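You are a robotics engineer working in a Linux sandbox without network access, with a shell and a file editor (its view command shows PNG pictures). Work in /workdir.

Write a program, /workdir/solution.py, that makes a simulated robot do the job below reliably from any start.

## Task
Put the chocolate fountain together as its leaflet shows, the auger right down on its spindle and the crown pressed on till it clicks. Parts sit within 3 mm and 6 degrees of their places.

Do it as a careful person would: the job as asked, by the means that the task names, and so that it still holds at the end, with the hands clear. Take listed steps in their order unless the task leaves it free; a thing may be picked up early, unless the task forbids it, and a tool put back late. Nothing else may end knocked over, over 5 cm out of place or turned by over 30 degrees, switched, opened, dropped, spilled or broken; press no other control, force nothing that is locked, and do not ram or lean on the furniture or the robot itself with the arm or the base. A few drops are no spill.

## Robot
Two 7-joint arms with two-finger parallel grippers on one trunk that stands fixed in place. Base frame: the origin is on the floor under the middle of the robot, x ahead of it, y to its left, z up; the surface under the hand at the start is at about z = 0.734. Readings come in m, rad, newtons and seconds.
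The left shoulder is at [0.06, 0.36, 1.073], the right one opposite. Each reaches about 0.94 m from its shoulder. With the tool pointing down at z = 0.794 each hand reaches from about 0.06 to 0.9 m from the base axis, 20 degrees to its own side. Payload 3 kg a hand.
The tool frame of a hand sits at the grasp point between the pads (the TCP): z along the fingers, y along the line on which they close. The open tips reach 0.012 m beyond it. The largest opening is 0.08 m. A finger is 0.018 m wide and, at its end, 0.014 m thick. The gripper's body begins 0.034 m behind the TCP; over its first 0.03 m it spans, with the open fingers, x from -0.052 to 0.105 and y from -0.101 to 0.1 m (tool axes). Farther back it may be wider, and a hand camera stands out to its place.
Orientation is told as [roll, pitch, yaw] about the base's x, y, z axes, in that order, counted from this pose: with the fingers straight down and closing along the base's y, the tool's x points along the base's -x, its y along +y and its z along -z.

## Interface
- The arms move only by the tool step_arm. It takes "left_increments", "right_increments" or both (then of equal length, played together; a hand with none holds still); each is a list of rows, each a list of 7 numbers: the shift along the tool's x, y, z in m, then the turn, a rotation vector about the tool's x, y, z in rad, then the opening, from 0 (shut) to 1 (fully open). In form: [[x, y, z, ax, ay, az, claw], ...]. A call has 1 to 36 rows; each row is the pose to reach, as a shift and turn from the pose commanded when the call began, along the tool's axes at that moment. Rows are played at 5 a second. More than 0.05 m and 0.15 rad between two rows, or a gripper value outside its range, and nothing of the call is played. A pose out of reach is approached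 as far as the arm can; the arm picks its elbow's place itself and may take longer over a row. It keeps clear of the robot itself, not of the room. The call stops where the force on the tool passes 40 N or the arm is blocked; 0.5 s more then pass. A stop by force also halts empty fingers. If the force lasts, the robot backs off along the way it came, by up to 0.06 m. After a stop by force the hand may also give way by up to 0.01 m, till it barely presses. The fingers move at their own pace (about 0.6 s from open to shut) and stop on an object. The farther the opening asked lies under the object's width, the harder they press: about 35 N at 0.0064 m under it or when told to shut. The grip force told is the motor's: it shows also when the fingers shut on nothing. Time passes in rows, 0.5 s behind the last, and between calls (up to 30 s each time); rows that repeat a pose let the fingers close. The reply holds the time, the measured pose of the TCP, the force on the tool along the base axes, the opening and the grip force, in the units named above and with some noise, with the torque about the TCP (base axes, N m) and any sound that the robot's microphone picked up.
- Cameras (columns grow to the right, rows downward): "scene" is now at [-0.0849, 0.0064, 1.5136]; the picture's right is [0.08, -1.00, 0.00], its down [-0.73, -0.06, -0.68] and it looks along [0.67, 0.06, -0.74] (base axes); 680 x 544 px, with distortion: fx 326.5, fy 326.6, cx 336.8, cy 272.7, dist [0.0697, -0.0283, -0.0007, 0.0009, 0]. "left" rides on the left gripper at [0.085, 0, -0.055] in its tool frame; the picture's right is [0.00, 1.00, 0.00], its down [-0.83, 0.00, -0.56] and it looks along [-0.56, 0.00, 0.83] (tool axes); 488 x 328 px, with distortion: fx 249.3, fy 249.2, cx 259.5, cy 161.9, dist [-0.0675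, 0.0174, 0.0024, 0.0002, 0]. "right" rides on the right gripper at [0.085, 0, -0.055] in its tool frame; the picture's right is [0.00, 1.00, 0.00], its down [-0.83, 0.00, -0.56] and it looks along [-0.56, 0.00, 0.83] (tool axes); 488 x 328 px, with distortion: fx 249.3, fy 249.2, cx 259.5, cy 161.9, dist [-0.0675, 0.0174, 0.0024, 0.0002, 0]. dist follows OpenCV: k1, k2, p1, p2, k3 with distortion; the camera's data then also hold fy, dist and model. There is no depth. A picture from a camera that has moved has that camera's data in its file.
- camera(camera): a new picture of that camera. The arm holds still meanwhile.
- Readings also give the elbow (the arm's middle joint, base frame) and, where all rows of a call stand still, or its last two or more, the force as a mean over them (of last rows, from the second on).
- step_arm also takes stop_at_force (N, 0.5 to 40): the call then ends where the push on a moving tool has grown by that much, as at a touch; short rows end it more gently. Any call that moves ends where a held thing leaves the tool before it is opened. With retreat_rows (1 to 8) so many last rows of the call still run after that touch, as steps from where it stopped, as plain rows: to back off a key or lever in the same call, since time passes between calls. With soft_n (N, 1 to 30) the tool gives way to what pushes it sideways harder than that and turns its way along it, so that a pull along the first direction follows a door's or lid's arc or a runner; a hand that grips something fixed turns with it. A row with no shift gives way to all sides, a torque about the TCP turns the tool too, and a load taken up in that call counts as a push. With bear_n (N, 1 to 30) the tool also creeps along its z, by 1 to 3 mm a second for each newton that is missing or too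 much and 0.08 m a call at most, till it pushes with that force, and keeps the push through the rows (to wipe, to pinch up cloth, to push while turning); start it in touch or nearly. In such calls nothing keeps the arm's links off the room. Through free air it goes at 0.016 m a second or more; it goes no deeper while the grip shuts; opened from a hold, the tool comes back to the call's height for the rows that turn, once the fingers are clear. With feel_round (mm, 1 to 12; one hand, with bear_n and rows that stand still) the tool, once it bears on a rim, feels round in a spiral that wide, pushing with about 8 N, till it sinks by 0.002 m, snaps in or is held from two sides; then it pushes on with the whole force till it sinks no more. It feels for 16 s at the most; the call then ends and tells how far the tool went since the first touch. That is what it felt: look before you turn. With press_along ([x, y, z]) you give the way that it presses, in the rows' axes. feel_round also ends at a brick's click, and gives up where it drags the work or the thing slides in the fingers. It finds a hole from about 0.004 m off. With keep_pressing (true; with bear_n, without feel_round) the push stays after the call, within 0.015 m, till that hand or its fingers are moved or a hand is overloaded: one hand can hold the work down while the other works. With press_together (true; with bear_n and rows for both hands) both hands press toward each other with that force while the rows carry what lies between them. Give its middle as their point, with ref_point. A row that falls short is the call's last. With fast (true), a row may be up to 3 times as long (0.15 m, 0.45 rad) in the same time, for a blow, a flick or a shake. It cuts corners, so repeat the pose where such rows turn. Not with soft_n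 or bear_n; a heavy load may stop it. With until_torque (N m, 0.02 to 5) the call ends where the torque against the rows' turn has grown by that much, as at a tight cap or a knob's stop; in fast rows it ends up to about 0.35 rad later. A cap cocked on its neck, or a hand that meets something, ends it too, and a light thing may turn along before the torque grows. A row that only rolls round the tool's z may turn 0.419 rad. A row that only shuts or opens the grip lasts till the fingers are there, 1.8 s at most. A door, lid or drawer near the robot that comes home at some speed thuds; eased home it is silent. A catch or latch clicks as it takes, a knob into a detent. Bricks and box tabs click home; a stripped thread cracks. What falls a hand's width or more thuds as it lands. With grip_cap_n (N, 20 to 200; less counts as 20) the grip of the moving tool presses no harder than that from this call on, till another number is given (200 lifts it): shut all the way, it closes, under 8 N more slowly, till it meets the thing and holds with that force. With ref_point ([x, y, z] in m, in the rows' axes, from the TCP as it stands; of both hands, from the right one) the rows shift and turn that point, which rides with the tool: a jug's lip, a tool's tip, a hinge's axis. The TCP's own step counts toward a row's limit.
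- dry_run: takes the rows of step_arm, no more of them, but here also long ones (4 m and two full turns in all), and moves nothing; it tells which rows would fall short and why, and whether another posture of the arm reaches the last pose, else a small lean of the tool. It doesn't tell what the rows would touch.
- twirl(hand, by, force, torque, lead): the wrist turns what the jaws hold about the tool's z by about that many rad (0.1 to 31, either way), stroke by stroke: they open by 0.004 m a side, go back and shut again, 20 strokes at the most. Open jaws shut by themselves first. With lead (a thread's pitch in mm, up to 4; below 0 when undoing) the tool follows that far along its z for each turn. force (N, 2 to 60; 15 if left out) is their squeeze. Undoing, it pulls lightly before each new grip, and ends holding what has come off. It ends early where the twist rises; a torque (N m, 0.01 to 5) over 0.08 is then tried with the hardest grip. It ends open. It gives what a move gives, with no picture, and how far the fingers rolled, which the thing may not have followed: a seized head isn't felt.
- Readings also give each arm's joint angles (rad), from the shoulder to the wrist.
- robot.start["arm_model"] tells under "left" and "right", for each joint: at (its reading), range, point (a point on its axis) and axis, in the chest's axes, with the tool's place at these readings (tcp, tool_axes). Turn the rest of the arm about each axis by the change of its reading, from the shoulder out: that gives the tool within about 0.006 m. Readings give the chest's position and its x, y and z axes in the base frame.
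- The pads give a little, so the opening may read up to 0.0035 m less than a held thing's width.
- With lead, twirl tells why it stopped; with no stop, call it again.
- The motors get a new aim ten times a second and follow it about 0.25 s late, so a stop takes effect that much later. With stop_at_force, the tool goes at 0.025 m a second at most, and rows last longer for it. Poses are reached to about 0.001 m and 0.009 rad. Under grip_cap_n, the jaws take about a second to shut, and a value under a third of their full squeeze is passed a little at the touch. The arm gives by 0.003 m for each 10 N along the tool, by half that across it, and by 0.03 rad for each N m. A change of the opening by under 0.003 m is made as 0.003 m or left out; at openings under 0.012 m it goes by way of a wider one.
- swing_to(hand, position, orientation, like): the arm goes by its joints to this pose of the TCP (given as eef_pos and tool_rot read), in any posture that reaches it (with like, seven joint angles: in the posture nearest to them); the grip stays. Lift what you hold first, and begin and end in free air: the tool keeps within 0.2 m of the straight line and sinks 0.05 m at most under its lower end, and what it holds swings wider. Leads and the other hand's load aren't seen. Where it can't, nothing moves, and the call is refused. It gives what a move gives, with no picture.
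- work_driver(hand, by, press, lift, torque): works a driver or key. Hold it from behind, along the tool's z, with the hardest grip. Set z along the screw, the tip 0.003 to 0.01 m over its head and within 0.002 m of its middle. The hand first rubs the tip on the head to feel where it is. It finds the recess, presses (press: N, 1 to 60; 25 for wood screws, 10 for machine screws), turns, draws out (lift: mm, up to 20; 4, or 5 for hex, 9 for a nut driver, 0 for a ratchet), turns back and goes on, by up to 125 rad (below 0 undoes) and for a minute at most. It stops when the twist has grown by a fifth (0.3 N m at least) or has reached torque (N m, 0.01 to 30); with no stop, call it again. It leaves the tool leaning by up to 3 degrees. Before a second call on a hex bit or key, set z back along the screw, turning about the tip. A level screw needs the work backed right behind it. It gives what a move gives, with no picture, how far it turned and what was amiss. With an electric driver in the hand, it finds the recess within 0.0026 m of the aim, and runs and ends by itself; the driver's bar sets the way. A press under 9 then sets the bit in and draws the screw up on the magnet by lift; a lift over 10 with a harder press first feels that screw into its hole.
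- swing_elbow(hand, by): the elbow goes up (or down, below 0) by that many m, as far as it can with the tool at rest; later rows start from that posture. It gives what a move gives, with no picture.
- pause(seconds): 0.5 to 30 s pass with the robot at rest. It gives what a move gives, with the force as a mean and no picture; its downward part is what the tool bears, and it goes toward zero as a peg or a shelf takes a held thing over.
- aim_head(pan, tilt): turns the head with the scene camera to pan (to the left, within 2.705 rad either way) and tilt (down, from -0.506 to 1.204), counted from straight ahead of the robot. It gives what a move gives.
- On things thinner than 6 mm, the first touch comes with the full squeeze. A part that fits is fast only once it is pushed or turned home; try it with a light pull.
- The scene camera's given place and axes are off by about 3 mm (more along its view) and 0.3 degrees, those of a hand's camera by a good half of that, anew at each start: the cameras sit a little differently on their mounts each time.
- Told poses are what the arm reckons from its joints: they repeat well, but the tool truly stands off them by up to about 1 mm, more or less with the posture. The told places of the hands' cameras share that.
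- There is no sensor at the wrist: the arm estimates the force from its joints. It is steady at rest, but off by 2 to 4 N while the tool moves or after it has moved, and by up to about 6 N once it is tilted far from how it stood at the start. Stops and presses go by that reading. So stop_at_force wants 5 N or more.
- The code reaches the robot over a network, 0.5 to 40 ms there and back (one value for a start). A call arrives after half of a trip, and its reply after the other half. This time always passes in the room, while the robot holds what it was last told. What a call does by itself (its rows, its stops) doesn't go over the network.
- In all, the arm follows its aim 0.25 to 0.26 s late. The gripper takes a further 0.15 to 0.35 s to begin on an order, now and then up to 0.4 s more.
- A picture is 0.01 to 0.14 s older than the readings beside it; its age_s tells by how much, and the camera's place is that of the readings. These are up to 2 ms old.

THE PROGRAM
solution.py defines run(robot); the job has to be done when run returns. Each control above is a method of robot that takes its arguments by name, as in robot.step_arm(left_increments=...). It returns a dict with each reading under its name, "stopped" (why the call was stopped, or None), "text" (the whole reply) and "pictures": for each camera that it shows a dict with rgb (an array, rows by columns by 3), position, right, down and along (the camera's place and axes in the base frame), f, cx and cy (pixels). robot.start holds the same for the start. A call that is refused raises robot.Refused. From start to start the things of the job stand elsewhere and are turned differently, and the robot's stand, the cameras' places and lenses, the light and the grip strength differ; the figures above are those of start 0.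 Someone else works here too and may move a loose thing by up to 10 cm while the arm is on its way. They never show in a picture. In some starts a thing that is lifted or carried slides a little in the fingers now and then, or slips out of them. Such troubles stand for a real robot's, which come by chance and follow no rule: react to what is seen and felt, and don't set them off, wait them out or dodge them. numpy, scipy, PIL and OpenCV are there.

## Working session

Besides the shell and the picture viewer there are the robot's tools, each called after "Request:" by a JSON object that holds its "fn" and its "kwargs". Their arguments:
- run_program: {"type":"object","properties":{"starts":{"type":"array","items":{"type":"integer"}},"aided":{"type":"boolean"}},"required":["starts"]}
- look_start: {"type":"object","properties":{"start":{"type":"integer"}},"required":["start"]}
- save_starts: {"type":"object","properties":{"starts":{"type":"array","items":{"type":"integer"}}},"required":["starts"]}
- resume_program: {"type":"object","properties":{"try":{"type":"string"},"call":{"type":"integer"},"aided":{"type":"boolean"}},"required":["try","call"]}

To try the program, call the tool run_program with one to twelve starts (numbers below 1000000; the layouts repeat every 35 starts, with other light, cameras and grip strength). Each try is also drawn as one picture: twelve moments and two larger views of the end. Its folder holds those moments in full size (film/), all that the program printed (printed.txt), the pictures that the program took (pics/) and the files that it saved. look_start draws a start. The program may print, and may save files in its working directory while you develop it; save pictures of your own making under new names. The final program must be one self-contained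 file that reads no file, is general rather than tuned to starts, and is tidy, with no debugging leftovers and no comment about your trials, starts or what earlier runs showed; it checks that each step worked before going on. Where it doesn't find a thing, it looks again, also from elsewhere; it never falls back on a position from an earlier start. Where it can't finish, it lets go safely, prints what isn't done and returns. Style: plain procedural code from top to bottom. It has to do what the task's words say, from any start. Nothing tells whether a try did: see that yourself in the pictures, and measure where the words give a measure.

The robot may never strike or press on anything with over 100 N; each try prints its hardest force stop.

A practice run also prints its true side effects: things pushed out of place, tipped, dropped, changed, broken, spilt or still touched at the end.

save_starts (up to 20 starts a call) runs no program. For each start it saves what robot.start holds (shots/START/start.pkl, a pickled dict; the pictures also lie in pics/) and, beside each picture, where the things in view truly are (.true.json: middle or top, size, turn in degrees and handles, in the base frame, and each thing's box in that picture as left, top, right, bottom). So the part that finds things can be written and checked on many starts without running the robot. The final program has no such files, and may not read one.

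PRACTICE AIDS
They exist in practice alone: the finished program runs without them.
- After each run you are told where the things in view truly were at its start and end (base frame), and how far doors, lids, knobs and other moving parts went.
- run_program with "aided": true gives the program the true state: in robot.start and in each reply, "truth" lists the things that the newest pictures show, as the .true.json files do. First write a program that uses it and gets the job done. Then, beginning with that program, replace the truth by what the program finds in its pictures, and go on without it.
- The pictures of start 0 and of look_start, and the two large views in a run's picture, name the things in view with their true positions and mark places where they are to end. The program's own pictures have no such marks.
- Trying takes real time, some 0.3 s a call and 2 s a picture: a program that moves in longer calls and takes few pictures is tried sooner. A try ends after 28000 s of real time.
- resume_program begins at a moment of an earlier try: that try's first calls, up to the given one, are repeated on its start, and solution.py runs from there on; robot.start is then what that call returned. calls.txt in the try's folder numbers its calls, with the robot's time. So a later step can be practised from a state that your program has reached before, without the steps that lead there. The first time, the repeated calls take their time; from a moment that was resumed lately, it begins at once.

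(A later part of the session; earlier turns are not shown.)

```bash
cd /workdir && cat src/a_head.py src/b_move.py
```

```text
"""Puts the chocolate fountain together: column, auger, large tier, small tier, crown.

Every part is a body of revolution. Its pose is a pair (foot, axis): the middle of its
underside and the unit vector up its axis, in the base frame. Poses come from matching the
parts' outlines to the edges in the pictures. The dict `w` holds all that is known so far.
"""
import cv2
import numpy as np
from scipy.spatial import ConvexHull
from scipy.spatial.transform import Rotation

MM = 0.001
UP = np.array([0.0, 0.0, 1.0])
HANDS = ("left", "right")
ORDER = ("column", "auger", "large tier", "small tier", "crown")
TALL = ("column", "auger")
TIERS = ("large tier", "small tier")

# Each thing's profile (radius, height; mm), with how clearly the rim at that corner shows.
PROFILES = {
    "base": [(61.7, 0, 1), (63, 8, 0), (59, 50, 0), (56, 62, 0), (86, 96, 1), (84, 98.2, 1),
             (56, 66, 1.5), (27, 66, 0.5), (26.5, 78, 0), (23.8, 79, 1), (23, 66, 0),
             (4.5, 66, 0.5), (4.5, 75.5, 0.5), (0, 75.5, 0)],
    "stand": [(32, 0, 1), (32, 7.6, 1), (18, 8, 0), (18, 45, 0.5), (12.8, 45, 0.5),
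              (12.8, 8, 0), (0, 8, 0)],
    "column": [(22, 0, 1), (22, 55, 1), (19, 55, 1), (19, 100, 1), (16, 100, 1), (16, 139, 0),
               (15.3, 140, 1), (13.2, 140, 3), (13.2, 0, 1), (22, 0, 0)],
    "auger": [(0, 0, 0), (11.5, 0, 2), (11.5, 20, 0), (11.9, 22, 0), (11.7, 115, 0), (4, 115, 0),
              (4, 145, 0), (7, 146, 1), (7, 168.5, 0), (6.3, 169.8, 1), (0, 170, 0)],
    "large tier": [(61.6, 0, 1), (56, 8, 0), (48, 14, 0), (37, 19, 0), (23.6, 23.5, 0),
                   (23.6, 38, 1), (19.6, 38, 1), (19.6, 22.7, 1), (60, 0, 0)],
    "small tier": [(45.5, 0, 1), (42, 6, 0), (36, 12, 0), (29, 16, 0), (20.6, 19.5, 0),
                   (20.6, 34, 1), (16.6, 34, 1), (16.6, 18.7, 1), (44, 0, 0)],
    "crown": [(20.1, 0, 1), (20.1, 12.5, 0), (28.1, 20.8, 1), (26, 22, 1), (13.6, 12.1, 1.5),
              (16, 12, 0), (16, 2.5, 0), (17.2, 0, 0.7), (20.1, 0, 0)],
    "column's neck": [(16, 125, 0), (15.8, 139.3, 1), (13.2, 140, 0.3), (13.2, 125, 0)],
}

# The heights (mm) of the column's steps, whose rims show only from its narrow end.
COLUMN_STEPS = (55, 100)

# Upright cylinders (radius, bottom, top; mm) that enclose each thing.
BULK = {
    "base": [(68, 0, 70), (87, 70, 99)],
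    "stand": [(32, 0, 9), (18, 0, 45)],
    "column": [(22, 0, 55), (19, 55, 100), (16, 100, 140)],
    "auger": [(12, 0, 125), (7, 125, 170)],
    "large tier": [(62, 0, 10), (50, 10, 18), (38, 18, 22), (24, 22, 38)],
    "small tier": [(46, 0, 10), (36, 10, 17), (21, 17, 34)],
    "crown": [(28, 0, 22)],
}

# How each part goes on. seat: height (mm) of its foot over the table when it is home; entry,
# hover, over: the same where it meets the narrow fit, is lined up, and is brought in; leans:
# the hand's leans (degrees), best first. With the camera on top it can go down beside the tower.
FITS = {
    "column": dict(seat=66, entry=79, hover=92, over=122, leans=(0, -15, 15, -28)),
    "auger": dict(seat=66, entry=206, hover=218, over=230, leans=(0, -15, 15, -28)),
    "large tier": dict(seat=99, entry=144, hover=222, over=256, leans=(-50,)),
    "small tier": dict(seat=148, entry=188, hover=226, over=256, leans=(-45, -50, -38)),
    "crown": dict(seat=194, entry=206, hover=244, over=256, leans=(0, -15, 15, -28)),
}

# Where a part can be held: height and width (mm), the way that leaning pads have to shift so
# that their corners clear a dome or cone, and how far off the axis they are (mm). A part is
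# put on with the first of its grips.
GRIPS = {
    "column": [(118, 32, 0, 0), (42, 44, 0, 0), (70, 38, 0, 0), (88, 38, 0, 0), (12, 44, 0, 0),
               (130, 32, 0, 0)],
    "auger": [(156, 14, 0, 0), (70, 22, 0, 0), (40, 22, 0, 0), (100, 22, 0, 0), (12, 22, 0, 0)],
    "large tier": [(32.5, 47, 1, 0)],
    "small tier": [(28.5, 41, 1, 0)],
    "crown": [(21, 56, 0, 0), (5, 40, -1, 0)],
}

# A tier that lies upside down is pinched at its sloping rim, which tips it by RIM_SLOPE. Set
# on its edge at TOPPLING_TILT, it comes down the right way up.
RIM_GRIPS = {"large tier": [(0, 5, 0, 56), (0, 5, 0, -56)],
             "small tier": [(0, 5, 0, 40), (0, 5, 0, -40)]}
RIM_LEANS = (125, 135, -140)
RIM_SLOPE, TOPPLING_TILT = np.radians([38, 56])

STAND_FLOOR = 8 * MM
BOWL_FLOOR = (56 * MM, 66 * MM)

# The tilts at which a fallen part rests on the table, and the most that the hand can lean
# from the part's axis when it holds it (degrees).
FALLEN_TILTS = {"column": (90, 180), "auger": (90,), "large tier": (137, 180),
                "small tier": (128, 180), "crown": (69, 180)}
MOST_LEAN = {"column": 90, "auger": 90, "large tier": 85, "small tier": 85, "crown": 160}

# How far the hand can lean either way when it is low over the table (degrees).
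LOW_LEANS = (-52, 36)

# The leans with which a lying tall part can be held anywhere along it, best first.
ACROSS_LEANS = [side * lean for lean in (90, 75, 105, 60, 120, 45, 135) for side in (-1, 1)]

# The leans with which a part is pushed or drawn over the table.
SHIFT_LEANS = (5, 20, 35, -20, -35, -50)

# Where a part is tried next when it catches on a rim (mm; across and along the jaws).
NUDGES = [(0, 0), (-1.2, 0), (1.2, 0), (0, 1.2), (0, -1.2), (-2.4, 0), (2.4, 0)]

# The hand in its tool frame (mm): boxes (x0, x1, half width, z0, z1) for palm, housing,
# the block on its back and the camera's stalk, and the corners (x, z) of the camera.
HAND_BOXES = [(-18, 18, 103, -95, -34), (-32, 32, 45, -105, -70), (-53, -30, 18, -79, -41),
              (25, 80, 8, -95, -68)]
CAMERA_CORNERS = [(72, -60), (93, -46), (109, -68), (90, -83)]
# A finger: corners (x, y, z) of its black pad's outline, and its pieces' corners (y, z),
# with y counted outward from the gripping face.
PAD_EDGES = [(9, 0.5, 9.54), (9, 9.6, 9.54), (9, 9.6, -4.53), (-9.53, 9.1, -5), (-9.53, 0.5, -5)]
FINGER_PIECES = [[(-1, 10), (15, 10), (15, -6), (-1, -6)],
                 [(8, -5), (16, -3), (29, -22), (29, -36), (14, -36)],
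                 [(-6, -27), (29, -27), (29, -40), (-6, -40)]]
CAMERA_PLACE = np.array([0.085, 0.0, -0.055])
CLEAR_SIGHT = np.array([-0.41, 0.0, 0.912])
ZOOM = 2
PAD = 4 * MM
FULL_GAP = 0.08
POINTING_DOWN = np.diag([-1.0, 1.0, -1.0])
REST_JOINTS = np.array([0.0, 0.1, 0.0, 2.0, 0.0, 1.0, 0.0])
PARK = {"left": np.array([0.33, 0.50, 1.15]), "right": np.array([0.33, -0.41, 1.15])}
TABLE_GUESS = 0.73
TRAVEL_HEIGHT = 0.35
CARRY_GAP = 0.025
LOWEST_GRIP = 0.019
PUSH, PUSH_GAP = 0.06, 0.026
WORK_AREA = np.array([0.65, 0.05, 0.0])
ATTEMPTS = 12

# The least match of an outline that is worth another look, that will do when nothing better
# shows, that counts as seeing the thing from afar and from close by, and that leaves no doubt.
SEEN_FAINTLY, SEEN_AGAIN, SEEN_FAR, SEEN_CLOSE, SEEN_SURELY = 0.18, 0.22, 0.26, 0.31, 0.38

# The leaflet's card: width, length of its slope, lean from the vertical, depth of its prop.
CARD_WIDTH, CARD_SLOPE, CARD_LEAN, CARD_DEPTH = 0.42, 0.303, np.radians(30), 0.193


# ---------------------------------------------------------------- geometry

def unit(v):
    return v / np.maximum(np.linalg.norm(v, axis=-1, keepdims=True), 1e-12)


def turn(vector):
    return Rotation.from_rotvec(vector).as_matrix()


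def tilt_of(axis):
    return np.arccos(np.clip(axis[2], -1, 1))


def axis_frame(axis):
    """A rotation whose z is the axis and whose y is level."""
    return Rotation.from_euler("yz", [tilt_of(axis), np.arctan2(axis[1], axis[0])]).as_matrix()


def tool_frame(yaw, lean):
    """The tool pointing down, leaned about the line on which it closes, then yawed."""
    return Rotation.from_euler("yz", np.stack([-lean, yaw], -1)).as_matrix() @ POINTING_DOWN


def yaws_and_leans(leans):
    """Every pairing of the leans (degrees) with yaws all round, as two arrays in rad."""
    return np.radians(np.meshgrid(np.arange(0, 360, 15), leans)).reshape(2, -1)


def righting(axis):
    """The shortest rotation that stands the axis upright."""
    return turn(unit(np.cross(axis, UP)) * tilt_of(axis))


def is_upright(pose):
    return pose[1][2] > 0.995


def all_axes(tilts, spacing):
    """Unit vectors at these tilts, about `spacing` degrees apart all round."""
    angles = [(tilt, yaw) for tilt in tilts for yaw in np.linspace(
        0, 360, int(360 * np.sin(np.radians(tilt)) / spacing) + 1, endpoint=False)]
    return Rotation.from_euler("yz", angles, degrees=True).apply(UP)


def half_height(name):
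    return BULK[name][-1][2] * MM / 2


def along_polygon(corners, spacing):
    corners = np.array(corners, float)
    sides = zip(corners, np.roll(corners, -1, 0))
    return np.vstack([np.linspace(a, b, int(np.linalg.norm(b - a) / spacing) + 1, endpoint=False)
                      for a, b in sides])


def surface_points(name, axis):
    """Points on a part's surface, counted from its foot."""
    r, z = along_polygon(np.array(PROFILES[name])[:, :2], 15).T[..., None]
    angles = np.linspace(0, 2 * np.pi, 16, endpoint=False)
    points = np.dstack([r * np.cos(angles), r * np.sin(angles), z + 0 * angles])
    return points.reshape(-1, 3) @ axis_frame(axis).T * MM


# ---------------------------------------------------------------- moving the arms

def other_hand(hand):
    return "right" if hand == "left" else "left"


def note(w, reply):
    w["reading"] = reply
    w["heard"] += str(reply.get("heard", ""))
    if "left the tool" in str(reply["stopped"]):
        w["held gap"] = np.inf
    return reply


def tool_pose(w, hand):
    reading = w["reading"]
    rotation = Rotation.from_euler("xyz", reading[hand + "_tool_rot"]).as_matrix()
    return np.array(reading[hand + "_eef_pos"]), rotation @ POINTING_DOWN


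def is_at(w, hand, position, frame):
    here, now = tool_pose(w, hand)
    return np.linalg.norm(here - position) < 6 * MM and np.linalg.norm(now - frame) < 0.06


def play(robot, w, hand, shifts, spins=None, **options):
    """Plays rows of shifts and turns given in base axes. False if they were stopped or refused."""
    frame = tool_pose(w, hand)[1]
    spins = np.zeros_like(shifts) if spins is None else spins
    rows = np.column_stack([shifts @ frame, spins @ frame, [w["opening"][hand]] * len(shifts)])
    try:
        reply = robot.step_arm(**{hand + "_increments": rows.tolist()}, **options)
    except robot.Refused:
        return False
    return not note(w, reply)["stopped"]


def follow(robot, w, hand, shifts, spins, step=0.03):
    """Goes through waypoints given from the present pose, starting and ending gently."""
    here, now = tool_pose(w, hand)
    way = np.vstack([np.zeros(6), np.hstack([shifts, spins])])
    legs = np.linalg.norm(np.diff(way, axis=0).reshape(-1, 2, 3), axis=2) / [step, 0.09]
    marks = np.concatenate([[0], np.cumsum(legs.max(1) + 1e-6)])
    count = int(min(np.ceil(marks[-1]) + 1, 36))
    pace = np.minimum(np.minimum(np.arange(count), np.arange(count)[::-1]) + 1, 2.5)
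    rows = np.column_stack([np.interp(np.cumsum(pace) / pace.sum() * marks[-1], marks, column)
                            for column in way.T])
    done = play(robot, w, hand, rows[:, :3], rows[:, 3:])
    return done and is_at(w, hand, here + shifts[-1], turn(spins[-1]) @ now)


def move_to(robot, w, hand, position, frame=None, step=0.03):
    """A straight move. True if the tool got there."""
    here, now = tool_pose(w, hand)
    spin = np.zeros(3) if frame is None else Rotation.from_matrix(frame @ now.T).as_rotvec()
    return follow(robot, w, hand, (position - here)[None], spin[None], step)


def feel_along(robot, w, hand, shift, step=2 * MM, force=6):
    """A slow straight move that ends at a touch. True if nothing was touched."""
    count = int(np.clip(np.ceil(np.linalg.norm(shift) / step), 1, 36))
    return play(robot, w, hand, np.linspace(shift / count, shift, count), stop_at_force=force)


def set_gap(robot, w, hand, gap):
    w["opening"][hand] = float(min(gap / FULL_GAP, 1.0))
    play(robot, w, hand, np.zeros((1, 3)))


def swing(robot, w, hand, position, frame, joints):
    """Takes an empty hand through free air to a pose, in the posture given, by short legs."""
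    here, start = tool_pose(w, hand)[0], np.array(w["reading"][hand + "_joint angles"])
    shares = np.linspace(0, 1, int(np.abs(joints - start).max() / 1.3) + 2)[1:]
    postures = start + np.outer(shares, joints - start)
    _, _, places, frames = arm_frames(w, hand, postures)
    places[:, 2] = np.maximum(places[:, 2], min(here[2], position[2]) + 0.03)
    places[-1], frames[-1] = position, frame
    angles = Rotation.from_matrix(frames @ POINTING_DOWN).as_euler("xyz")
    legs = zip(places.tolist(), frames, angles.tolist(), postures.tolist())
    for place, leg_frame, orientation, posture in legs:
        try:
            note(w, robot.swing_to(hand=hand, position=place, orientation=orientation,
                                   like=posture))
        except robot.Refused:
            move_to(robot, w, hand, np.array(place), leg_frame)
        if w["reading"]["stopped"]:
            return False
    return is_at(w, hand, position, frame)


def at_height(position, z):
    return np.array([position[0], position[1], z])


def rise(robot, w, hand):
    """Lifts the hand over all things, drawing it in if the arm is too short. True if it is up."""
    height = w["table"] + TRAVEL_HEIGHT
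    for inward in (0, 0.1):
        here = tool_pose(w, hand)[0]
        if here[2] < height - 0.01:
            move_to(robot, w, hand, at_height(here + inward * (shoulder(w, hand) - here), height))
            if w["reading"]["stopped"]:
                break
    return tool_pose(w, hand)[0][2] > height - 0.03


def park(robot, w, hand):
    if np.linalg.norm(tool_pose(w, hand)[0] - PARK[hand]) < 0.02:
        return True
    joints = solve_arm(w, hand, PARK[hand][None], POINTING_DOWN[None])[0][0]
    return rise(robot, w, hand) and swing(robot, w, hand, PARK[hand], POINTING_DOWN, joints)


# ---------------------------------------------------------------- choosing how to take a part

def arm_frames(w, hand, joints):
    """Points and axes of the joints, and the tool's pose, for many postures at once."""
    model = w["arms"][hand]
    rotation = np.tile(np.eye(3), (len(joints), 1, 1))
    offset = np.tile(w["chest"], (len(joints), 1))
    points, axes = [], []
    for j in range(7):
        points.append(rotation @ model["point"][j] + offset)
        axes.append(unit(rotation @ model["axis"][j]))
        swivel = turn(axes[j] * (joints[:, j:j + 1] - model["at"][j]))
        rotation = swivel @ rotation
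        offset = np.einsum("nij,nj->ni", swivel, offset - points[j]) + points[j]
    return (np.stack(points, 1), np.stack(axes, 1), rotation @ model["tcp"] + offset,
            rotation @ np.transpose(model["tool_axes"]))


def shoulder(w, hand):
    return w["chest"] + w["arms"][hand]["point"][0]


def first_guess(w, hand, positions, frames):
    """The rest posture, with shoulder and wrist turned toward each pose."""
    model = w["arms"][hand]
< truncated lines 341-430 >
...es[:, 4] * np.sign(np.sum(axes[:, 4] * (points[:, 3] - wrist), 1))[:, None]
    balls = [tcp - back * frames[:, :, 2] for back in (0.14, 0.18, 0.22)]
    balls += [wrist + along * forearm + side * hinge for along, side in
              ((0, 0), (0, 0.07), (0, -0.07), (0.08, 0.05), (0.08, -0.05), (0.17, 0), (0.26, 0))]
    skin = tcp[:, None] + hand_points(gap, 20) @ np.swapaxes(frames, 1, 2)
    body = np.concatenate([np.stack(balls, 1), skin], 1)
    size = np.where(np.arange(body.shape[1]) < len(balls), 0.065, 0.0)
    nearest = distance_to_leaflet(w, body) - 8 * MM
    for name, pose in w["things"].items():
        if name not in ignore:
            nearest = np.minimum(nearest, distance_to(name, pose, body))
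    nearest = (nearest - size).min(1)
    over_table = (body[..., 2] - size).min(1) - w["table"]
    cost = (np.maximum(0, 0.025 - nearest) / 0.02) ** 2
    return np.where((nearest > 3 * MM) & (over_table > 2.5 * MM), cost, np.inf)


def grip_height(grip, lean):
    """Height of the pads' middle on the part."""
    corner = 9 * (np.abs(np.cos(lean)) + np.abs(np.sin(lean)) - 1)
    return (grip[0] + grip[2] * corner) * MM


def open_gap(grip):
    return min(FULL_GAP, (grip[1] + 26) * MM)


def rate_descents(w, hand, low, frames, top, gap, ignore):
    """Costs of going straight down from height `top` to the poses, and the upper postures."""
    joints, cost = solve_arm(w, hand, low, frames)
    fine = np.flatnonzero(np.isfinite(cost))
    if len(fine):
        cost[fine] += crowding(w, hand, joints[fine], gap, ignore)
        for share in (0.1, 0.25, 0.5, 1.0):
            higher = low[fine] + np.outer(share * (top - low[fine, 2]), UP)
            joints[fine], awkward = solve_arm(w, hand, higher, frames[fine], joints[fine], 12)
            crowded = crowding(w, hand, joints[fine], gap, ignore)
            cost[fine] = np.maximum(cost[fine], awkward + crowded)
    for posture in w["failed postures"]:
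        cost += 2 * (np.abs(joints - posture).max(1) < 0.6)
    return joints, cost


def carry_is_possible(w, hand, joints, start, start_frames, end, end_frames):
    """Whether the arm can follow each straight move from start to end."""
    spin = Rotation.from_matrix(end_frames @ np.swapaxes(start_frames, 1, 2)).as_rotvec()
    fine = np.ones(len(joints), bool)
    for share in np.linspace(0.1, 1, 10):
        joints, cost = solve_arm(w, hand, start + share * (end - start),
                                 turn(share * spin) @ start_frames, joints, 8)
        fine &= np.isfinite(cost)
    return fine


def grip_pose(w, pose, grip, yaw, lean):
    """The tool's pose on a part, with yaw and lean counted as if the part stood upright."""
    foot, axis = pose
    frame = axis_frame(axis) @ tool_frame(yaw, lean)
    position = foot + np.multiply.outer(grip_height(grip, lean), axis)
    position += frame @ [0, grip[3] * MM, -PAD]
    position[..., 2] += np.clip(w["table"] + LOWEST_GRIP - position[..., 2], 0, 8 * MM)
    return position, frame


def as_gripped(grip, foot, axis):
    """What becomes of a part's pose in the tool frame when the pads shut on it."""
    axis, jaws = unit(axis * [1, 0, 1]), np.array([0, 1, 0])
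    cos, sin = np.cos(np.sign(grip[3]) * RIM_SLOPE), np.sign(grip[3]) * np.sin(RIM_SLOPE)
    return foot * [1, 0, 1] + grip[3] * MM * (sin * axis - cos * jaws), cos * axis + sin * jaws


def on_tower(w, foot):
    return np.linalg.norm((foot - w["things"]["base"][0])[:2]) < 0.012


def in_the_way_anyhow(w, name, foot):
    """What the hand is meant to come close to when it holds the part at this place."""
    return [name] + [part for part in ORDER if part in w["things"]
                     and on_tower(w, foot) and on_tower(w, w["things"][part][0])]


def ways_to_topple(w, name, spot, grip, yaws, leans):
    """Tool poses that set a tier, pinched at its rim, on its edge beside the spot."""
    foot, axis = as_gripped(grip, PAD * UP, UP @ tool_frame(yaws, leans))
    level = unit(np.cross(axis, UP))
    tilted = Rotation.from_euler("yz", [(TOPPLING_TILT, yaw) for yaw in yaws]).as_matrix()
    frames = tilted @ np.stack([np.cross(level, axis), level, axis], 1)
    downhill, radius = tilted[:, :, 0], BULK[name][0][0] * MM
    places = spot + radius * (unit(downhill * [1, 1, 0]) - downhill)
    places -= np.einsum("nij,nj->ni", frames, foot)
    places[:, 2] = np.maximum(places[:, 2], lowest_reach(w, frames))
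    return places, frames


def ways_to_put(w, name, goal, grip, yaws, leans):
    """Tool poses that set the part down as near to the goal as the hand can lean over the
    table, and the tilts that the part is left with."""
    if name in TALL:
        return *grip_pose(w, goal, grip, yaws, leans), 0 * leans
    if grip[3]:
        return *ways_to_topple(w, name, goal[0], grip, yaws, leans), 0 * leans
    possible = np.clip(leans, *np.radians(LOW_LEANS))
    frames, tilts = tool_frame(yaws, possible), np.abs(leans - possible)
    r, z = np.array(PROFILES[name])[:, :2].T[..., None] * MM
    heights = (r * np.sin(tilts) + (grip_height(grip, leans) - z) * np.cos(tilts)).max(0)
    return goal[0] + np.outer(heights, UP) - PAD * frames[:, :, 2], frames, tilts


def plan_grip(w, name, goal, grip, leans):
    """The best hand, lean and yaws to take the part and bring it to the pose `goal`."""
    pose, gap = w["things"][name], open_gap(grip)
    yaws, leans = yaws_and_leans(leans)
    takes, take_frames = grip_pose(w, pose, grip, yaws, leans)
    puts, frames, tilts = ways_to_put(w, name, goal, grip, yaws, leans)
    unwanted = 2.5 * np.abs(np.abs(leans) - abs(leans[0])) + 5 * tilts
    unwanted[(tilts > 0) & (tilts > min(tilt_of(pose[1]) - 0.5, 1.8))] = np.inf
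    travel = w["table"] + TRAVEL_HEIGHT
    top = max(travel, w["table"] + (FITS[name]["over"] + grip[0] + 10) * MM)
    best = None
    for hand in HANDS:
        take_joints, take_cost = rate_descents(w, hand, takes, take_frames, travel, gap,
                                               in_the_way_anyhow(w, name, pose[0]))
        if np.isinf(take_cost + unwanted).all():
            continue
        put_joints, put_cost = rate_descents(w, hand, puts, frames, top, gap,
                                             in_the_way_anyhow(w, name, goal[0]))
        cost = (take_cost + unwanted)[:, None] + put_cost
        cost += 0.1 * np.abs(take_joints[:, None] - put_joints).sum(2)
        cost[leans[:, None] != leans] = np.inf
        i, j = np.unravel_index(np.argsort(cost, axis=None)[:40], cost.shape)
        fine = np.isfinite(cost[i, j]) & carry_is_possible(
            w, hand, take_joints[i], takes[i] * [1, 1, 0] + travel * UP, take_frames[i],
            puts[j] * [1, 1, 0] + top * UP, frames[j])
        i, j = i[np.argmax(fine)], j[np.argmax(fine)]
        if fine.any() and (best is None or cost[i, j] < best["cost"]):
            best = dict(cost=cost[i, j], hand=hand, joints=take_joints[i], put=frames[j],
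                        hold=(grip, yaws[i], leans[i]),
                        place=at_height(puts[j] + PAD * frames[j][:, 2], w["table"]))
    return best


def seat_of(w, name):
    return w["things"]["base"][0] + FITS[name]["seat"] * MM * UP


def plan_fitting(w, name):
    """A plan to put the part on the fountain, if it stands upright where a hand can take it."""
    if not is_upright(w["things"][name]):
        return None
    return plan_grip(w, name, (seat_of(w, name), UP), GRIPS[name][0], FITS[name]["leans"])


def imagined(w, poses):
    return dict(w, things={**w["things"], **poses})


def when_due(w, name):
    """The scene as it will be when the parts before this one are on."""
    return imagined(w, {part: (seat_of(w, part), UP) for part in ORDER[:ORDER.index(name)]})


def room_round(w, name, points):
    """How far the points are from everything but the named thing."""
    return np.min([distance_to(other, pose, points) for other, pose in w["things"].items()
                   if other != name] + [distance_to_leaflet(w, points)], 0)


def clearance(w, name, pose):
    return room_round(w, name, pose[0] + surface_points(name, pose[1])).min()


def free_spots(w, name):
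    """A few spots for the part; first those that are roomy, near, and far from the table's edge."""
    spots = w["table spots"]
    borders = ConvexHull(spots[:, :2], qhull_options="QJ").equations
    inside = -(spots[:, :2] @ borders[:, :2].T + borders[:, 2]).max(1)
    room = np.minimum(room_round(w, name, spots), room_round(w, name, spots + 0.08 * UP))
    reach = np.min([np.linalg.norm(spots - shoulder(w, hand), axis=1) for hand in HANDS], 0)
    merit = np.minimum(room, 0.11) - 0.6 * np.maximum(reach - 0.8, 0) - 0.03 * reach
    merit += 0.7 * np.minimum(inside, 0.07)
    merit[room < (BULK[name][0][0] + 12) * MM] = -np.inf
    chosen = []
    while len(chosen) < 6 and np.isfinite(merit.max()):
        chosen.append(at_height(spots[merit.argmax()], w["table"]))
        merit[np.linalg.norm(spots - chosen[-1], axis=1) < 0.08] = -np.inf
    return chosen


def can_take(w, name, grip, leans):
    """Whether either hand can get its fingers round the part at this grip."""
    pose, top, gap = w["things"][name], w["table"] + TRAVEL_HEIGHT, open_gap(grip)
    takes, frames = grip_pose(w, pose, grip, *yaws_and_leans(leans))
    ignore = in_the_way_anyhow(w, name, pose[0])
    return any(np.isfinite(rate_descents(w, hand, takes, frames, top, gap, ignore)[1]).any()
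               for hand in HANDS)


def plan_standing_up(w, name):
    """A plan to stand the part on a free spot from which it can be put on when it is due."""
    leans = sorted((lean for lean in range(-160, 161, 10) if abs(lean) <= MOST_LEAN[name]), key=abs)
    grips = GRIPS[name][:1] if name in TALL else GRIPS[name]
    if name in TIERS and w["things"][name][1][2] < -0.9:
        grips, leans = RIM_GRIPS[name], RIM_LEANS
    grips = [grip for grip in grips if can_take(w, name, grip, leans)]
    for spot in free_spots(w, name):
        for grip in grips:
            plan = plan_grip(w, name, (spot, UP), grip, leans)
            if plan and plan_fitting(imagined(when_due(w, name), {name: (spot, UP)}), name):
                return plan
    return None


def plan_laying_free(w, name):
    """A plan to lay a fallen tall part, held anywhere, where its top can be got at."""
    grips = [grip for grip in GRIPS[name][1:] + GRIPS[name][:1]
             if can_take(w, name, grip, ACROSS_LEANS)]
    half = half_height(name)
    goals = [(spot - half * axis + BULK[name][0][0] * MM * UP, axis)
             for spot in free_spots(w, name) for axis in all_axes([90], 35)]
    goals = [goal for goal in goals if clearance(w, name, goal) > 0.012]
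    goals.sort(key=lambda goal: -min(room_round(w, name, goal[0] + 2 * half * goal[1]), 0.1))
    for goal in goals[:30]:
        plan = next(filter(None, (plan_grip(w, name, goal, grip, ACROSS_LEANS)
                                  for grip in grips[:2])), None)
        if plan and plan_standing_up(imagined(w, {name: goal}), name):
            return plan
    return None


def room_after(w, name, shifts):
    """The room round the part after each of these shifts (-inf: blocked, or off the table)."""
    foot, axis = w["things"][name]
    skins = foot + surface_points(name, axis) + shifts.reshape(-1, 1, 3)
    aside = np.linalg.norm((w["table spots"] - skins.mean(1)[:, None])[..., :2], axis=2).min(1)
    room = np.minimum(room_round(w, name, skins + 0.06 * UP), 0.11).mean(1)
    return np.where((aside < 0.03) & (room_round(w, name, skins).min(1) > -3 * MM), room, -np.inf)


def ways_to_shift(w, name, frames):
    """Level paths of the tool that shift a part on the table, with the gap and the part's shift.

    Shut fingers push it on their way there; open ones shut on the crown and draw it back.
    """
    foot, axis = w["things"][name]
    middle, skin = foot + half_height(name) * axis, foot + surface_points(name, axis)
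    low, ways = w["table"] + LOWEST_GRIP + MM, []
    if middle[2] > w["table"] + 0.04 or axis[2] < -0.9 and name != "crown":
        return ways
    for face in unit(np.outer([1, -1], axis * [1, 1, 0])) if name in TALL else all_axes([90], 45):
        start = at_height(middle + (((skin - middle) @ face).min() - PUSH_GAP) * face, low)
        for way in turn(np.outer([0, 0.7, -0.7] if name in TALL else [0], UP)) @ face:
            ways.append((start, start + (PUSH + PUSH_GAP / 2) * way, 0, PUSH * way))
    if name == "crown":
        ends = at_height(middle, max(middle[2], low - PAD)) - 2 * PAD * frames[:, :, 2]
        for back in np.multiply.outer([-PUSH, -PUSH / 2], unit(frames[:, :, 2] * [1, 1, 0])):
            ways.append((ends + back, ends, FULL_GAP, back))
    return ways


def plan_shift(w, name):
    """The best hand, tool pose and path to shift a part that no hand can take where it lies."""
    frames = tool_frame(*yaws_and_leans(SHIFT_LEANS))
    each, top = np.ones((len(frames), 1)), w["table"] + TRAVEL_HEIGHT
    best = None
    for start, end, gap, shift in ways_to_shift(w, name, frames):
        starts, ends, room = each * start, each * end, room_after(w, name, shift)
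        for hand in HANDS if np.isfinite(room).any() else ():
            joints, cost = rate_descents(w, hand, starts, frames, top, gap, [])
            cost -= 200 * room
            for places in ((starts + ends) / 2, ends):
                postures, awkward = solve_arm(w, hand, places, frames)
                cost += (awkward + crowding(w, hand, postures, gap, [name])) / 2
            k = cost.argmin()
            if np.isfinite(cost[k]) and (best is None or cost[k] < best["cost"]):
                best = dict(cost=cost[k], hand=hand, joints=joints[k], frame=frames[k], gap=gap,
                            ends=(starts[k], ends[k]))
    return best


def carry(robot, w, hand, name, goal, frame):
    """Carries the part till the tool is at `goal`, no higher than what is in the way needs."""
    (here, now), held = tool_pose(w, hand), w["held"]
    shares = np.linspace(0, 1, 25)[:, None]
    spins = shares * Rotation.from_matrix(frame @ now.T).as_rotvec()
    frames = turn(spins) @ now
    line = here + shares * (goal - here)
    skin = (held[0] + surface_points(name, held[1])) @ np.swapaxes(frames, 1, 2)
    last = line[-1].copy()
    line[:, 2] = np.maximum(here[2], w["table"] + CARRY_GAP - skin[..., 2].min(1))
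    joints = solve_arm(w, hand, line, frames)[0]
    for _ in range(40):
        joints, awkward = solve_arm(w, hand, line, frames, joints, 6)
        blocked = np.isinf(awkward) | (crowding(w, hand, joints, w["open gap"], [name]) > 0.4)
        blocked |= room_round(w, name, line[:, None] + skin).min(1) < 18 * MM
        line[blocked & (line[:, 2] < max(last[2], w["table"] + TRAVEL_HEIGHT)), 2] += 8 * MM
    line[:, 2] = np.maximum.accumulate(np.concatenate([line[:, 2], [0, 0]]))[2:]
    start_and_end = [0, *range(len(line)), -1]
    line = np.vstack([here, line, last])
    return follow(robot, w, hand, line - here, spins[start_and_end], 0.02)
```

```bash
cd /workdir && sed -n 138,235p src/b_move.py; cat src/d_look.py
```

```text
def first_guess(w, hand, positions, frames):
    """The rest posture, with shoulder and wrist turned toward each pose."""
    model = w["arms"][hand]
    joints = np.tile(REST_JOINTS, (len(positions), 1))
    outward = positions - shoulder(w, hand)
    joints[:, 0] = np.arctan2(outward[:, 1], outward[:, 0]) * np.sign(model["axis"][0][2])
    _, axes, _, now = arm_frames(w, hand, joints)
    gap = np.swapaxes(now, 1, 2) @ frames
    twist = np.arctan2(gap[:, 1, 0] - gap[:, 0, 1], gap[:, 0, 0] + gap[:, 1, 1])
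    middle = np.mean(model["range"][6])
    twist = twist * np.sign(axes[0, 6] @ now[0, :, 2])
    joints[:, 6] = (twist - middle + np.pi) % (2 * np.pi) - np.pi + middle
    return joints


def solve_arm(w, hand, positions, frames, joints=None, rounds=40):
    """Elbow-up postures for many tool poses, and how awkward each is (inf: out of reach)."""
    low, high = np.transpose(w["arms"][hand]["range"])
    low = np.where(np.arange(7) == 3, 0.5, low)
    if joints is None:
        joints = first_guess(w, hand, positions, frames)
    for k in range(rounds):
        points, axes, tcp, now = arm_frames(w, hand, joints)
        spin = Rotation.from_matrix(frames @ np.swapaxes(now, 1, 2)).as_rotvec()
        error = np.hstack([positions - tcp, 0.3 * spin])
        rates = np.concatenate([np.cross(axes, tcp[:, None] - points), 0.3 * axes], 2)
        inverse = rates @ np.linalg.inv(np.swapaxes(rates, 1, 2) @ rates + 2e-4 * np.eye(6))
        relax = -joints * [0, 0, 0.3, 0, 0.05, 0, 0] * (k < rounds - 4)
        rest = error - np.einsum("nji,nj->ni", rates, relax)
        step = relax + np.einsum("nji,ni->nj", inverse, rest)
        step /= np.maximum(1, np.abs(step).max(1, keepdims=True) / 0.25)
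        joints = np.clip(joints + step, low, high)
    room = np.minimum(joints - low, high - joints)
    awkward = (np.maximum(0, 0.4 - room) ** 2).sum(1) * 8 + 0.3 * (joints[:, [2, 4]] ** 2).sum(1)
    to_other_hand = np.linalg.norm((points[:, 4] - PARK[other_hand(hand)])[:, :2], axis=1)
    awkward += 40 * np.maximum(0, 0.28 - to_other_hand)
    reached = (np.linalg.norm(error, axis=1) < 2 * MM) & (room.min(1) > 0.06)
    return joints, np.where(reached, awkward, np.inf)


def hand_points(gap, spacing):
    """Points on the hand's surface in the tool frame."""
    points = []
    outlines = [([(x0, z0), (x1, z0), (x1, z1), (x0, z1)], half)
                for x0, x1, half, z0, z1 in HAND_BOXES]
    for corners, half in outlines + [(CAMERA_CORNERS, 14)]:
        for y in np.linspace(-half, half, 2 * int(half / 30) + 3):
            points += [(x, y, z) for x, z in along_polygon(corners, spacing)]
    for out, z in ((0, 13), (14, 13), (14, -5), (26, -22)):
        points += [(x, side * (gap / MM / 2 + out), z) for x in (-9, 9) for side in (-1, 1)]
    return np.array(points) * MM


def lowest_reach(w, frames):
    """How low the tool can go, so turned, before the hand comes too close to the table."""
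    return w["table"] + 4 * MM - (frames[..., 2, :] @ hand_points(0, 20).T).min(-1)


def distance_to(name, pose, points):
    """How far the points are from a thing (below 0: inside it)."""
    foot, axis = pose
    height = (points - foot) @ axis
    radius = np.linalg.norm(points - foot - height[..., None] * axis, axis=-1)
    nearest = np.inf
    for size, bottom, top in np.array(BULK[name]) * MM:
        beside, beyond = radius - size, np.maximum(bottom - height, height - top)
        outside = np.hypot(np.maximum(beside, 0), np.maximum(beyond, 0))
        nearest = np.minimum(nearest, outside + np.minimum(np.maximum(beside, beyond), 0))
    if name == "base":
        over_floor = height - BOWL_FLOOR[1]
        over_wall = 0.65 * over_floor - 0.76 * (radius - BOWL_FLOOR[0])
        nearest = np.maximum(nearest, np.minimum(over_floor, over_wall))
    return nearest


def distance_to_leaflet(w, points):
    """How far the points are from the leaflet, and from the wall that it stands before."""
    if w["leaflet"] is None:
        return np.full(points.shape[:-1], np.inf)
    foot, back = w["leaflet"]
    relative = points - at_height(foot, w["table"])
    depth, height = relative @ back, relative[..., 2]
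    card = np.max([height * np.sin(CARD_LEAN) - depth * np.cos(CARD_LEAN),
                   np.abs(relative @ np.cross(back, UP)) - CARD_WIDTH / 2,
                   height - CARD_SLOPE * np.cos(CARD_LEAN)], 0)
    return np.minimum(card, CARD_DEPTH - depth)


def crowding(w, hand, joints, gap, ignore):
    """A cost for how close hand and forearm come to things (inf: they would touch)."""
    points, axes, tcp, frames = arm_frames(w, hand, joints)
    wrist, hinge = points[:, 4], axes[:, 5]
    forearm = axes[:, 4] * np.sign(np.sum(axes[:, 4] * (points[:, 3] - wrist), 1))[:, None]
    balls = [tcp - back * frames[:, :, 2] for back in (0.14, 0.18, 0.22)]
    balls += [wrist + along * forearm + side * hinge for along, side in
              ((0, 0), (0, 0.07), (0, -0.07), (0.08, 0.05), (0.08, -0.05), (0.17, 0), (0.26, 0))]
    skin = tcp[:, None] + hand_points(gap, 20) @ np.swapaxes(frames, 1, 2)
    body = np.concatenate([np.stack(balls, 1), skin], 1)


# ---------------------------------------------------------------- looking for things

def look(robot, w, camera):
    """A new view. The first few of each hand, while it is wide open, calibrate its camera."""
    view = make_view(robot.camera(camera=camera)["pictures"][camera])
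    if camera in HANDS:
        gap = w["reading"][camera + "_finger_gap"]
        view["tool"] = tool_pose(w, camera)
        if gap > FULL_GAP - 0.3 * MM and len(w["pad views"][camera]) < 3:
            w["pad views"][camera].append(in_tool_frame(view))
            w["mount"][camera] = mount_error(w["pad views"][camera])
        view["eye"] = view["eye"] + view["tool"][1] @ w["mount"][camera]
        mask_fingers(view, gap)
    return view


def make_room_for(robot, w, hand):
    return park(robot, w, other_hand(hand)) and rise(robot, w, hand)


def look_down_at(robot, w, target, distance, earlier):
    """A hand's view of a place from above, from elsewhere than the earlier ones; in a list."""
    yaws, leans = np.meshgrid(np.radians(np.arange(0, 360, 20)), np.radians([-20, -10, 0, 10, 20]))
    frames = tool_frame(yaws.ravel(), leans.ravel())
    sight = frames @ CLEAR_SIGHT
    places = target - distance * sight - frames @ CAMERA_PLACE
    places[:, 2] = np.maximum(places[:, 2], w["table"] + TRAVEL_HEIGHT)
    cost = 4 * sight[:, 2]
    for view in earlier:
        apart = np.linalg.norm(places + frames @ CAMERA_PLACE - view["eye"], axis=1)
        cost = cost + 10 * np.maximum(0, 0.2 - apart)
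    choices = []
    for hand in HANDS:
        joints, awkward = solve_arm(w, hand, places, frames)
        effort = 0.1 * np.abs(joints - w["reading"][hand + "_joint angles"]).sum(1)
        total = cost + awkward + effort + crowding(w, hand, joints, FULL_GAP, [])
        choices.append((total.min(), hand, total.argmin(), joints[total.argmin()]))
    total, hand, best, joints = min(choices)
    if np.isfinite(total) and make_room_for(robot, w, hand):
        if swing(robot, w, hand, places[best], frames[best], joints):
            return [look(robot, w, hand)]
    return []


def anchored(w, view):
    """The view, shifted so that it has the base where the other views have it."""
    base = w["things"]["base"]
    seen, match = fit([view], "base", base, w["things"], (8, 8, 0), least=0.4)
    return dict(view, eye=view["eye"] + (base[0] - seen[0]) * (match > SEEN_FAR))


def find_base(robot, w):
    """Looks for the base with the head, turning it aside if need be. Gives the view."""
    pan, tilt = w["reading"]["head pan, tilt"]
    for aside in (0, 0.3, -0.3, 0.7, -0.7):
        if aside:
            note(w, robot.aim_head(pan=pan + aside, tilt=tilt))
        view = look(robot, w, "scene")
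        pose, match = search(w, [view], "base", [UP], WORK_AREA, 0.45, 4 * MM)
        if match > SEEN_FAR:
            w["things"]["base"] = pose
            return view
    return None


def goes_on(name):
    return "base" if name == "column" else "column"


def fit_on_tower(w, views, name):
    """The best match for the part anywhere between its seat and the rim that it may catch on."""
    foot, seat = w["things"][goes_on(name)][0], FITS[name]["seat"]
    heights = np.arange(seat, min(FITS[name]["entry"], seat + 45) + 4, 6)
    return best_of(fit(views, name, (at_height(foot, w["table"] + height * MM), UP), w["things"],
                       (2, 2, 4), count=96) for height in heights)


def find(w, views, name, middle, radius):
    """Matches for a part, best first: standing, in its stand, on the tower, or fallen somewhere.

    It has to match better among the tower's many rims, and in one of the many fallen poses.
    """
    found = [search(w, views, name, [UP], middle, radius)]
    if name == "auger":
        stand, match = search(w, views, "stand", [UP], middle, radius)
        if match > SEEN_CLOSE:
            w["things"]["stand"] = stand
        foot = w["things"].get("stand", stand)[0] + STAND_FLOOR * UP
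        found.append(fit(views, name, (foot, UP), w["things"], (3, 3, 0), least=0.6))
    if name == ORDER[len(w["done"])]:
        pose, match = fit_on_tower(w, views, name)
        found.append((pose, match - 0.08))
    if best_of(found)[1] < SEEN_SURELY:
        pose, match = search(w, views, name, all_axes(FALLEN_TILTS[name], 6), middle, radius)
        found.append((pose, match - 0.03))
    if best_of(found)[1] < SEEN_SURELY:
        pose, match = search(w, views, name, all_axes(range(0, 181, 15), 15), middle, radius,
                             4 * MM, fountain_heights(w))
        found.append((pose, match - 0.06))
    return sorted(found, key=lambda pose_and_match: -pose_and_match[1])


def look_again(robot, w, target, distance, views):
    """The views so far and one more of the place."""
    return views + [stress_colours(w, anchored(w, view))
                    for view in look_down_at(robot, w, target, distance, views)]


def follow_base(w, views):
    """Notes where the base stands, with all that is on it, in case it has been moved."""
    before = w["things"]["base"][0]
    pose, match = search(dict(w, things={}), views, "base", [UP], before, 0.12)
    if match > SEEN_CLOSE and np.linalg.norm(pose[0] - before) > 4 * MM:
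        for name in ["base"] + w["done"]:
            w["things"][name] = (w["things"][name][0] + pose[0] - before, UP)


def check_closely(robot, w, views, name, pose):
    """The pose and match of a likely find, with a closer view from elsewhere.

    It has to show in the last view alone, and counts less where a hand has missed it before.
    A lying column gets one more view, since any straight edge resembles its side.
    """
    place = pose[0] + half_height(name) * pose[1]
    views = look_again(robot, w, place, 0.35, views)
    pose, match = find(w, views, name, place, 0.03)[0]
    if name == "column" and not is_upright(pose) and SEEN_AGAIN < match < SEEN_SURELY:
        views = look_again(robot, w, place, 0.35, views)
    alone = fit(views[-1:], name, pose, w["things"], (3, 3, 0), least=0.25)[1]
    misses = sum(sought == name and np.linalg.norm(spot - place) < 0.12
                 for sought, spot in w["not there"])
    return pose, min(match, 1.6 * alone) - 0.05 * misses


def locate(robot, w, name):
    """Looks for a part where it was last, then round the base. True if the part was found."""
    base = w["things"]["base"][0]
    last = at_height(w["things"].pop(name, (base, UP))[0], w["table"])
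    side = np.cross(UP, w["leaflet"][1])
    checked = [(None, SEEN_AGAIN)]
    for middle in [last] + [base + aside * side for aside in (0.2, -0.2, 0, 0.42, -0.42)]:
        views = look_again(robot, w, middle, 0.45, look_again(robot, w, middle, 0.45, []))
        if not views:
            continue
        follow_base(w, views)
        for pose, match in find(w, views, name, middle, 0.3)[:2]:
            if match > SEEN_FAINTLY and best_of(checked)[1] < SEEN_FAR:
                checked.append(check_closely(robot, w, views, name, pose))
        if best_of(checked)[1] > SEEN_FAR:
            break
    if best_of(checked)[0]:
        w["things"][name] = best_of(checked)[0]
    return name in w["things"]


def survey(robot, w):
    """Finds the base, the table's height, the leaflet and the parts. False without a base."""
    for hand in HANDS:
        park(robot, w, hand)
    scene = find_base(robot, w)
    if scene is None:
        return False
    base = w["things"]["base"]
    w["leaflet"] = find_leaflet(w, scene)
    views = [scene]
    for aside in (0.19, 0, -0.19):
        views += look_down_at(robot, w, base[0] + aside * np.cross(UP, w["leaflet"][1]), 0.5, views)
    base = best_of(search(dict(w, table=table), views[-3:], "base", [UP], base[0], 0.03, 2 * MM)
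                   for table in TABLE_GUESS + np.arange(-24, 25, 4) * MM)[0]
    base = w["things"]["base"] = fit(views[-3:], "base", base, {}, (2, 2, 5))[0]
    w["table"] = base[0][2]
    views = [anchored(w, view) for view in views]
    w["leaflet"] = find_leaflet(w, views[0])
    for name in ("large tier", "small tier", "column", "stand", "crown"):
        pose, match = search(w, views, name, [UP], base[0], 0.42)
        if match > SEEN_FAR:
            w["things"][name] = pose
            if name == "stand":
                w["things"]["auger"] = (pose[0] + STAND_FLOOR * UP, UP)
    w["table spots"] = find_table_spots(w, views)
    for name in ORDER:
        if name not in w["things"]:
            locate(robot, w, name)
    return True
```

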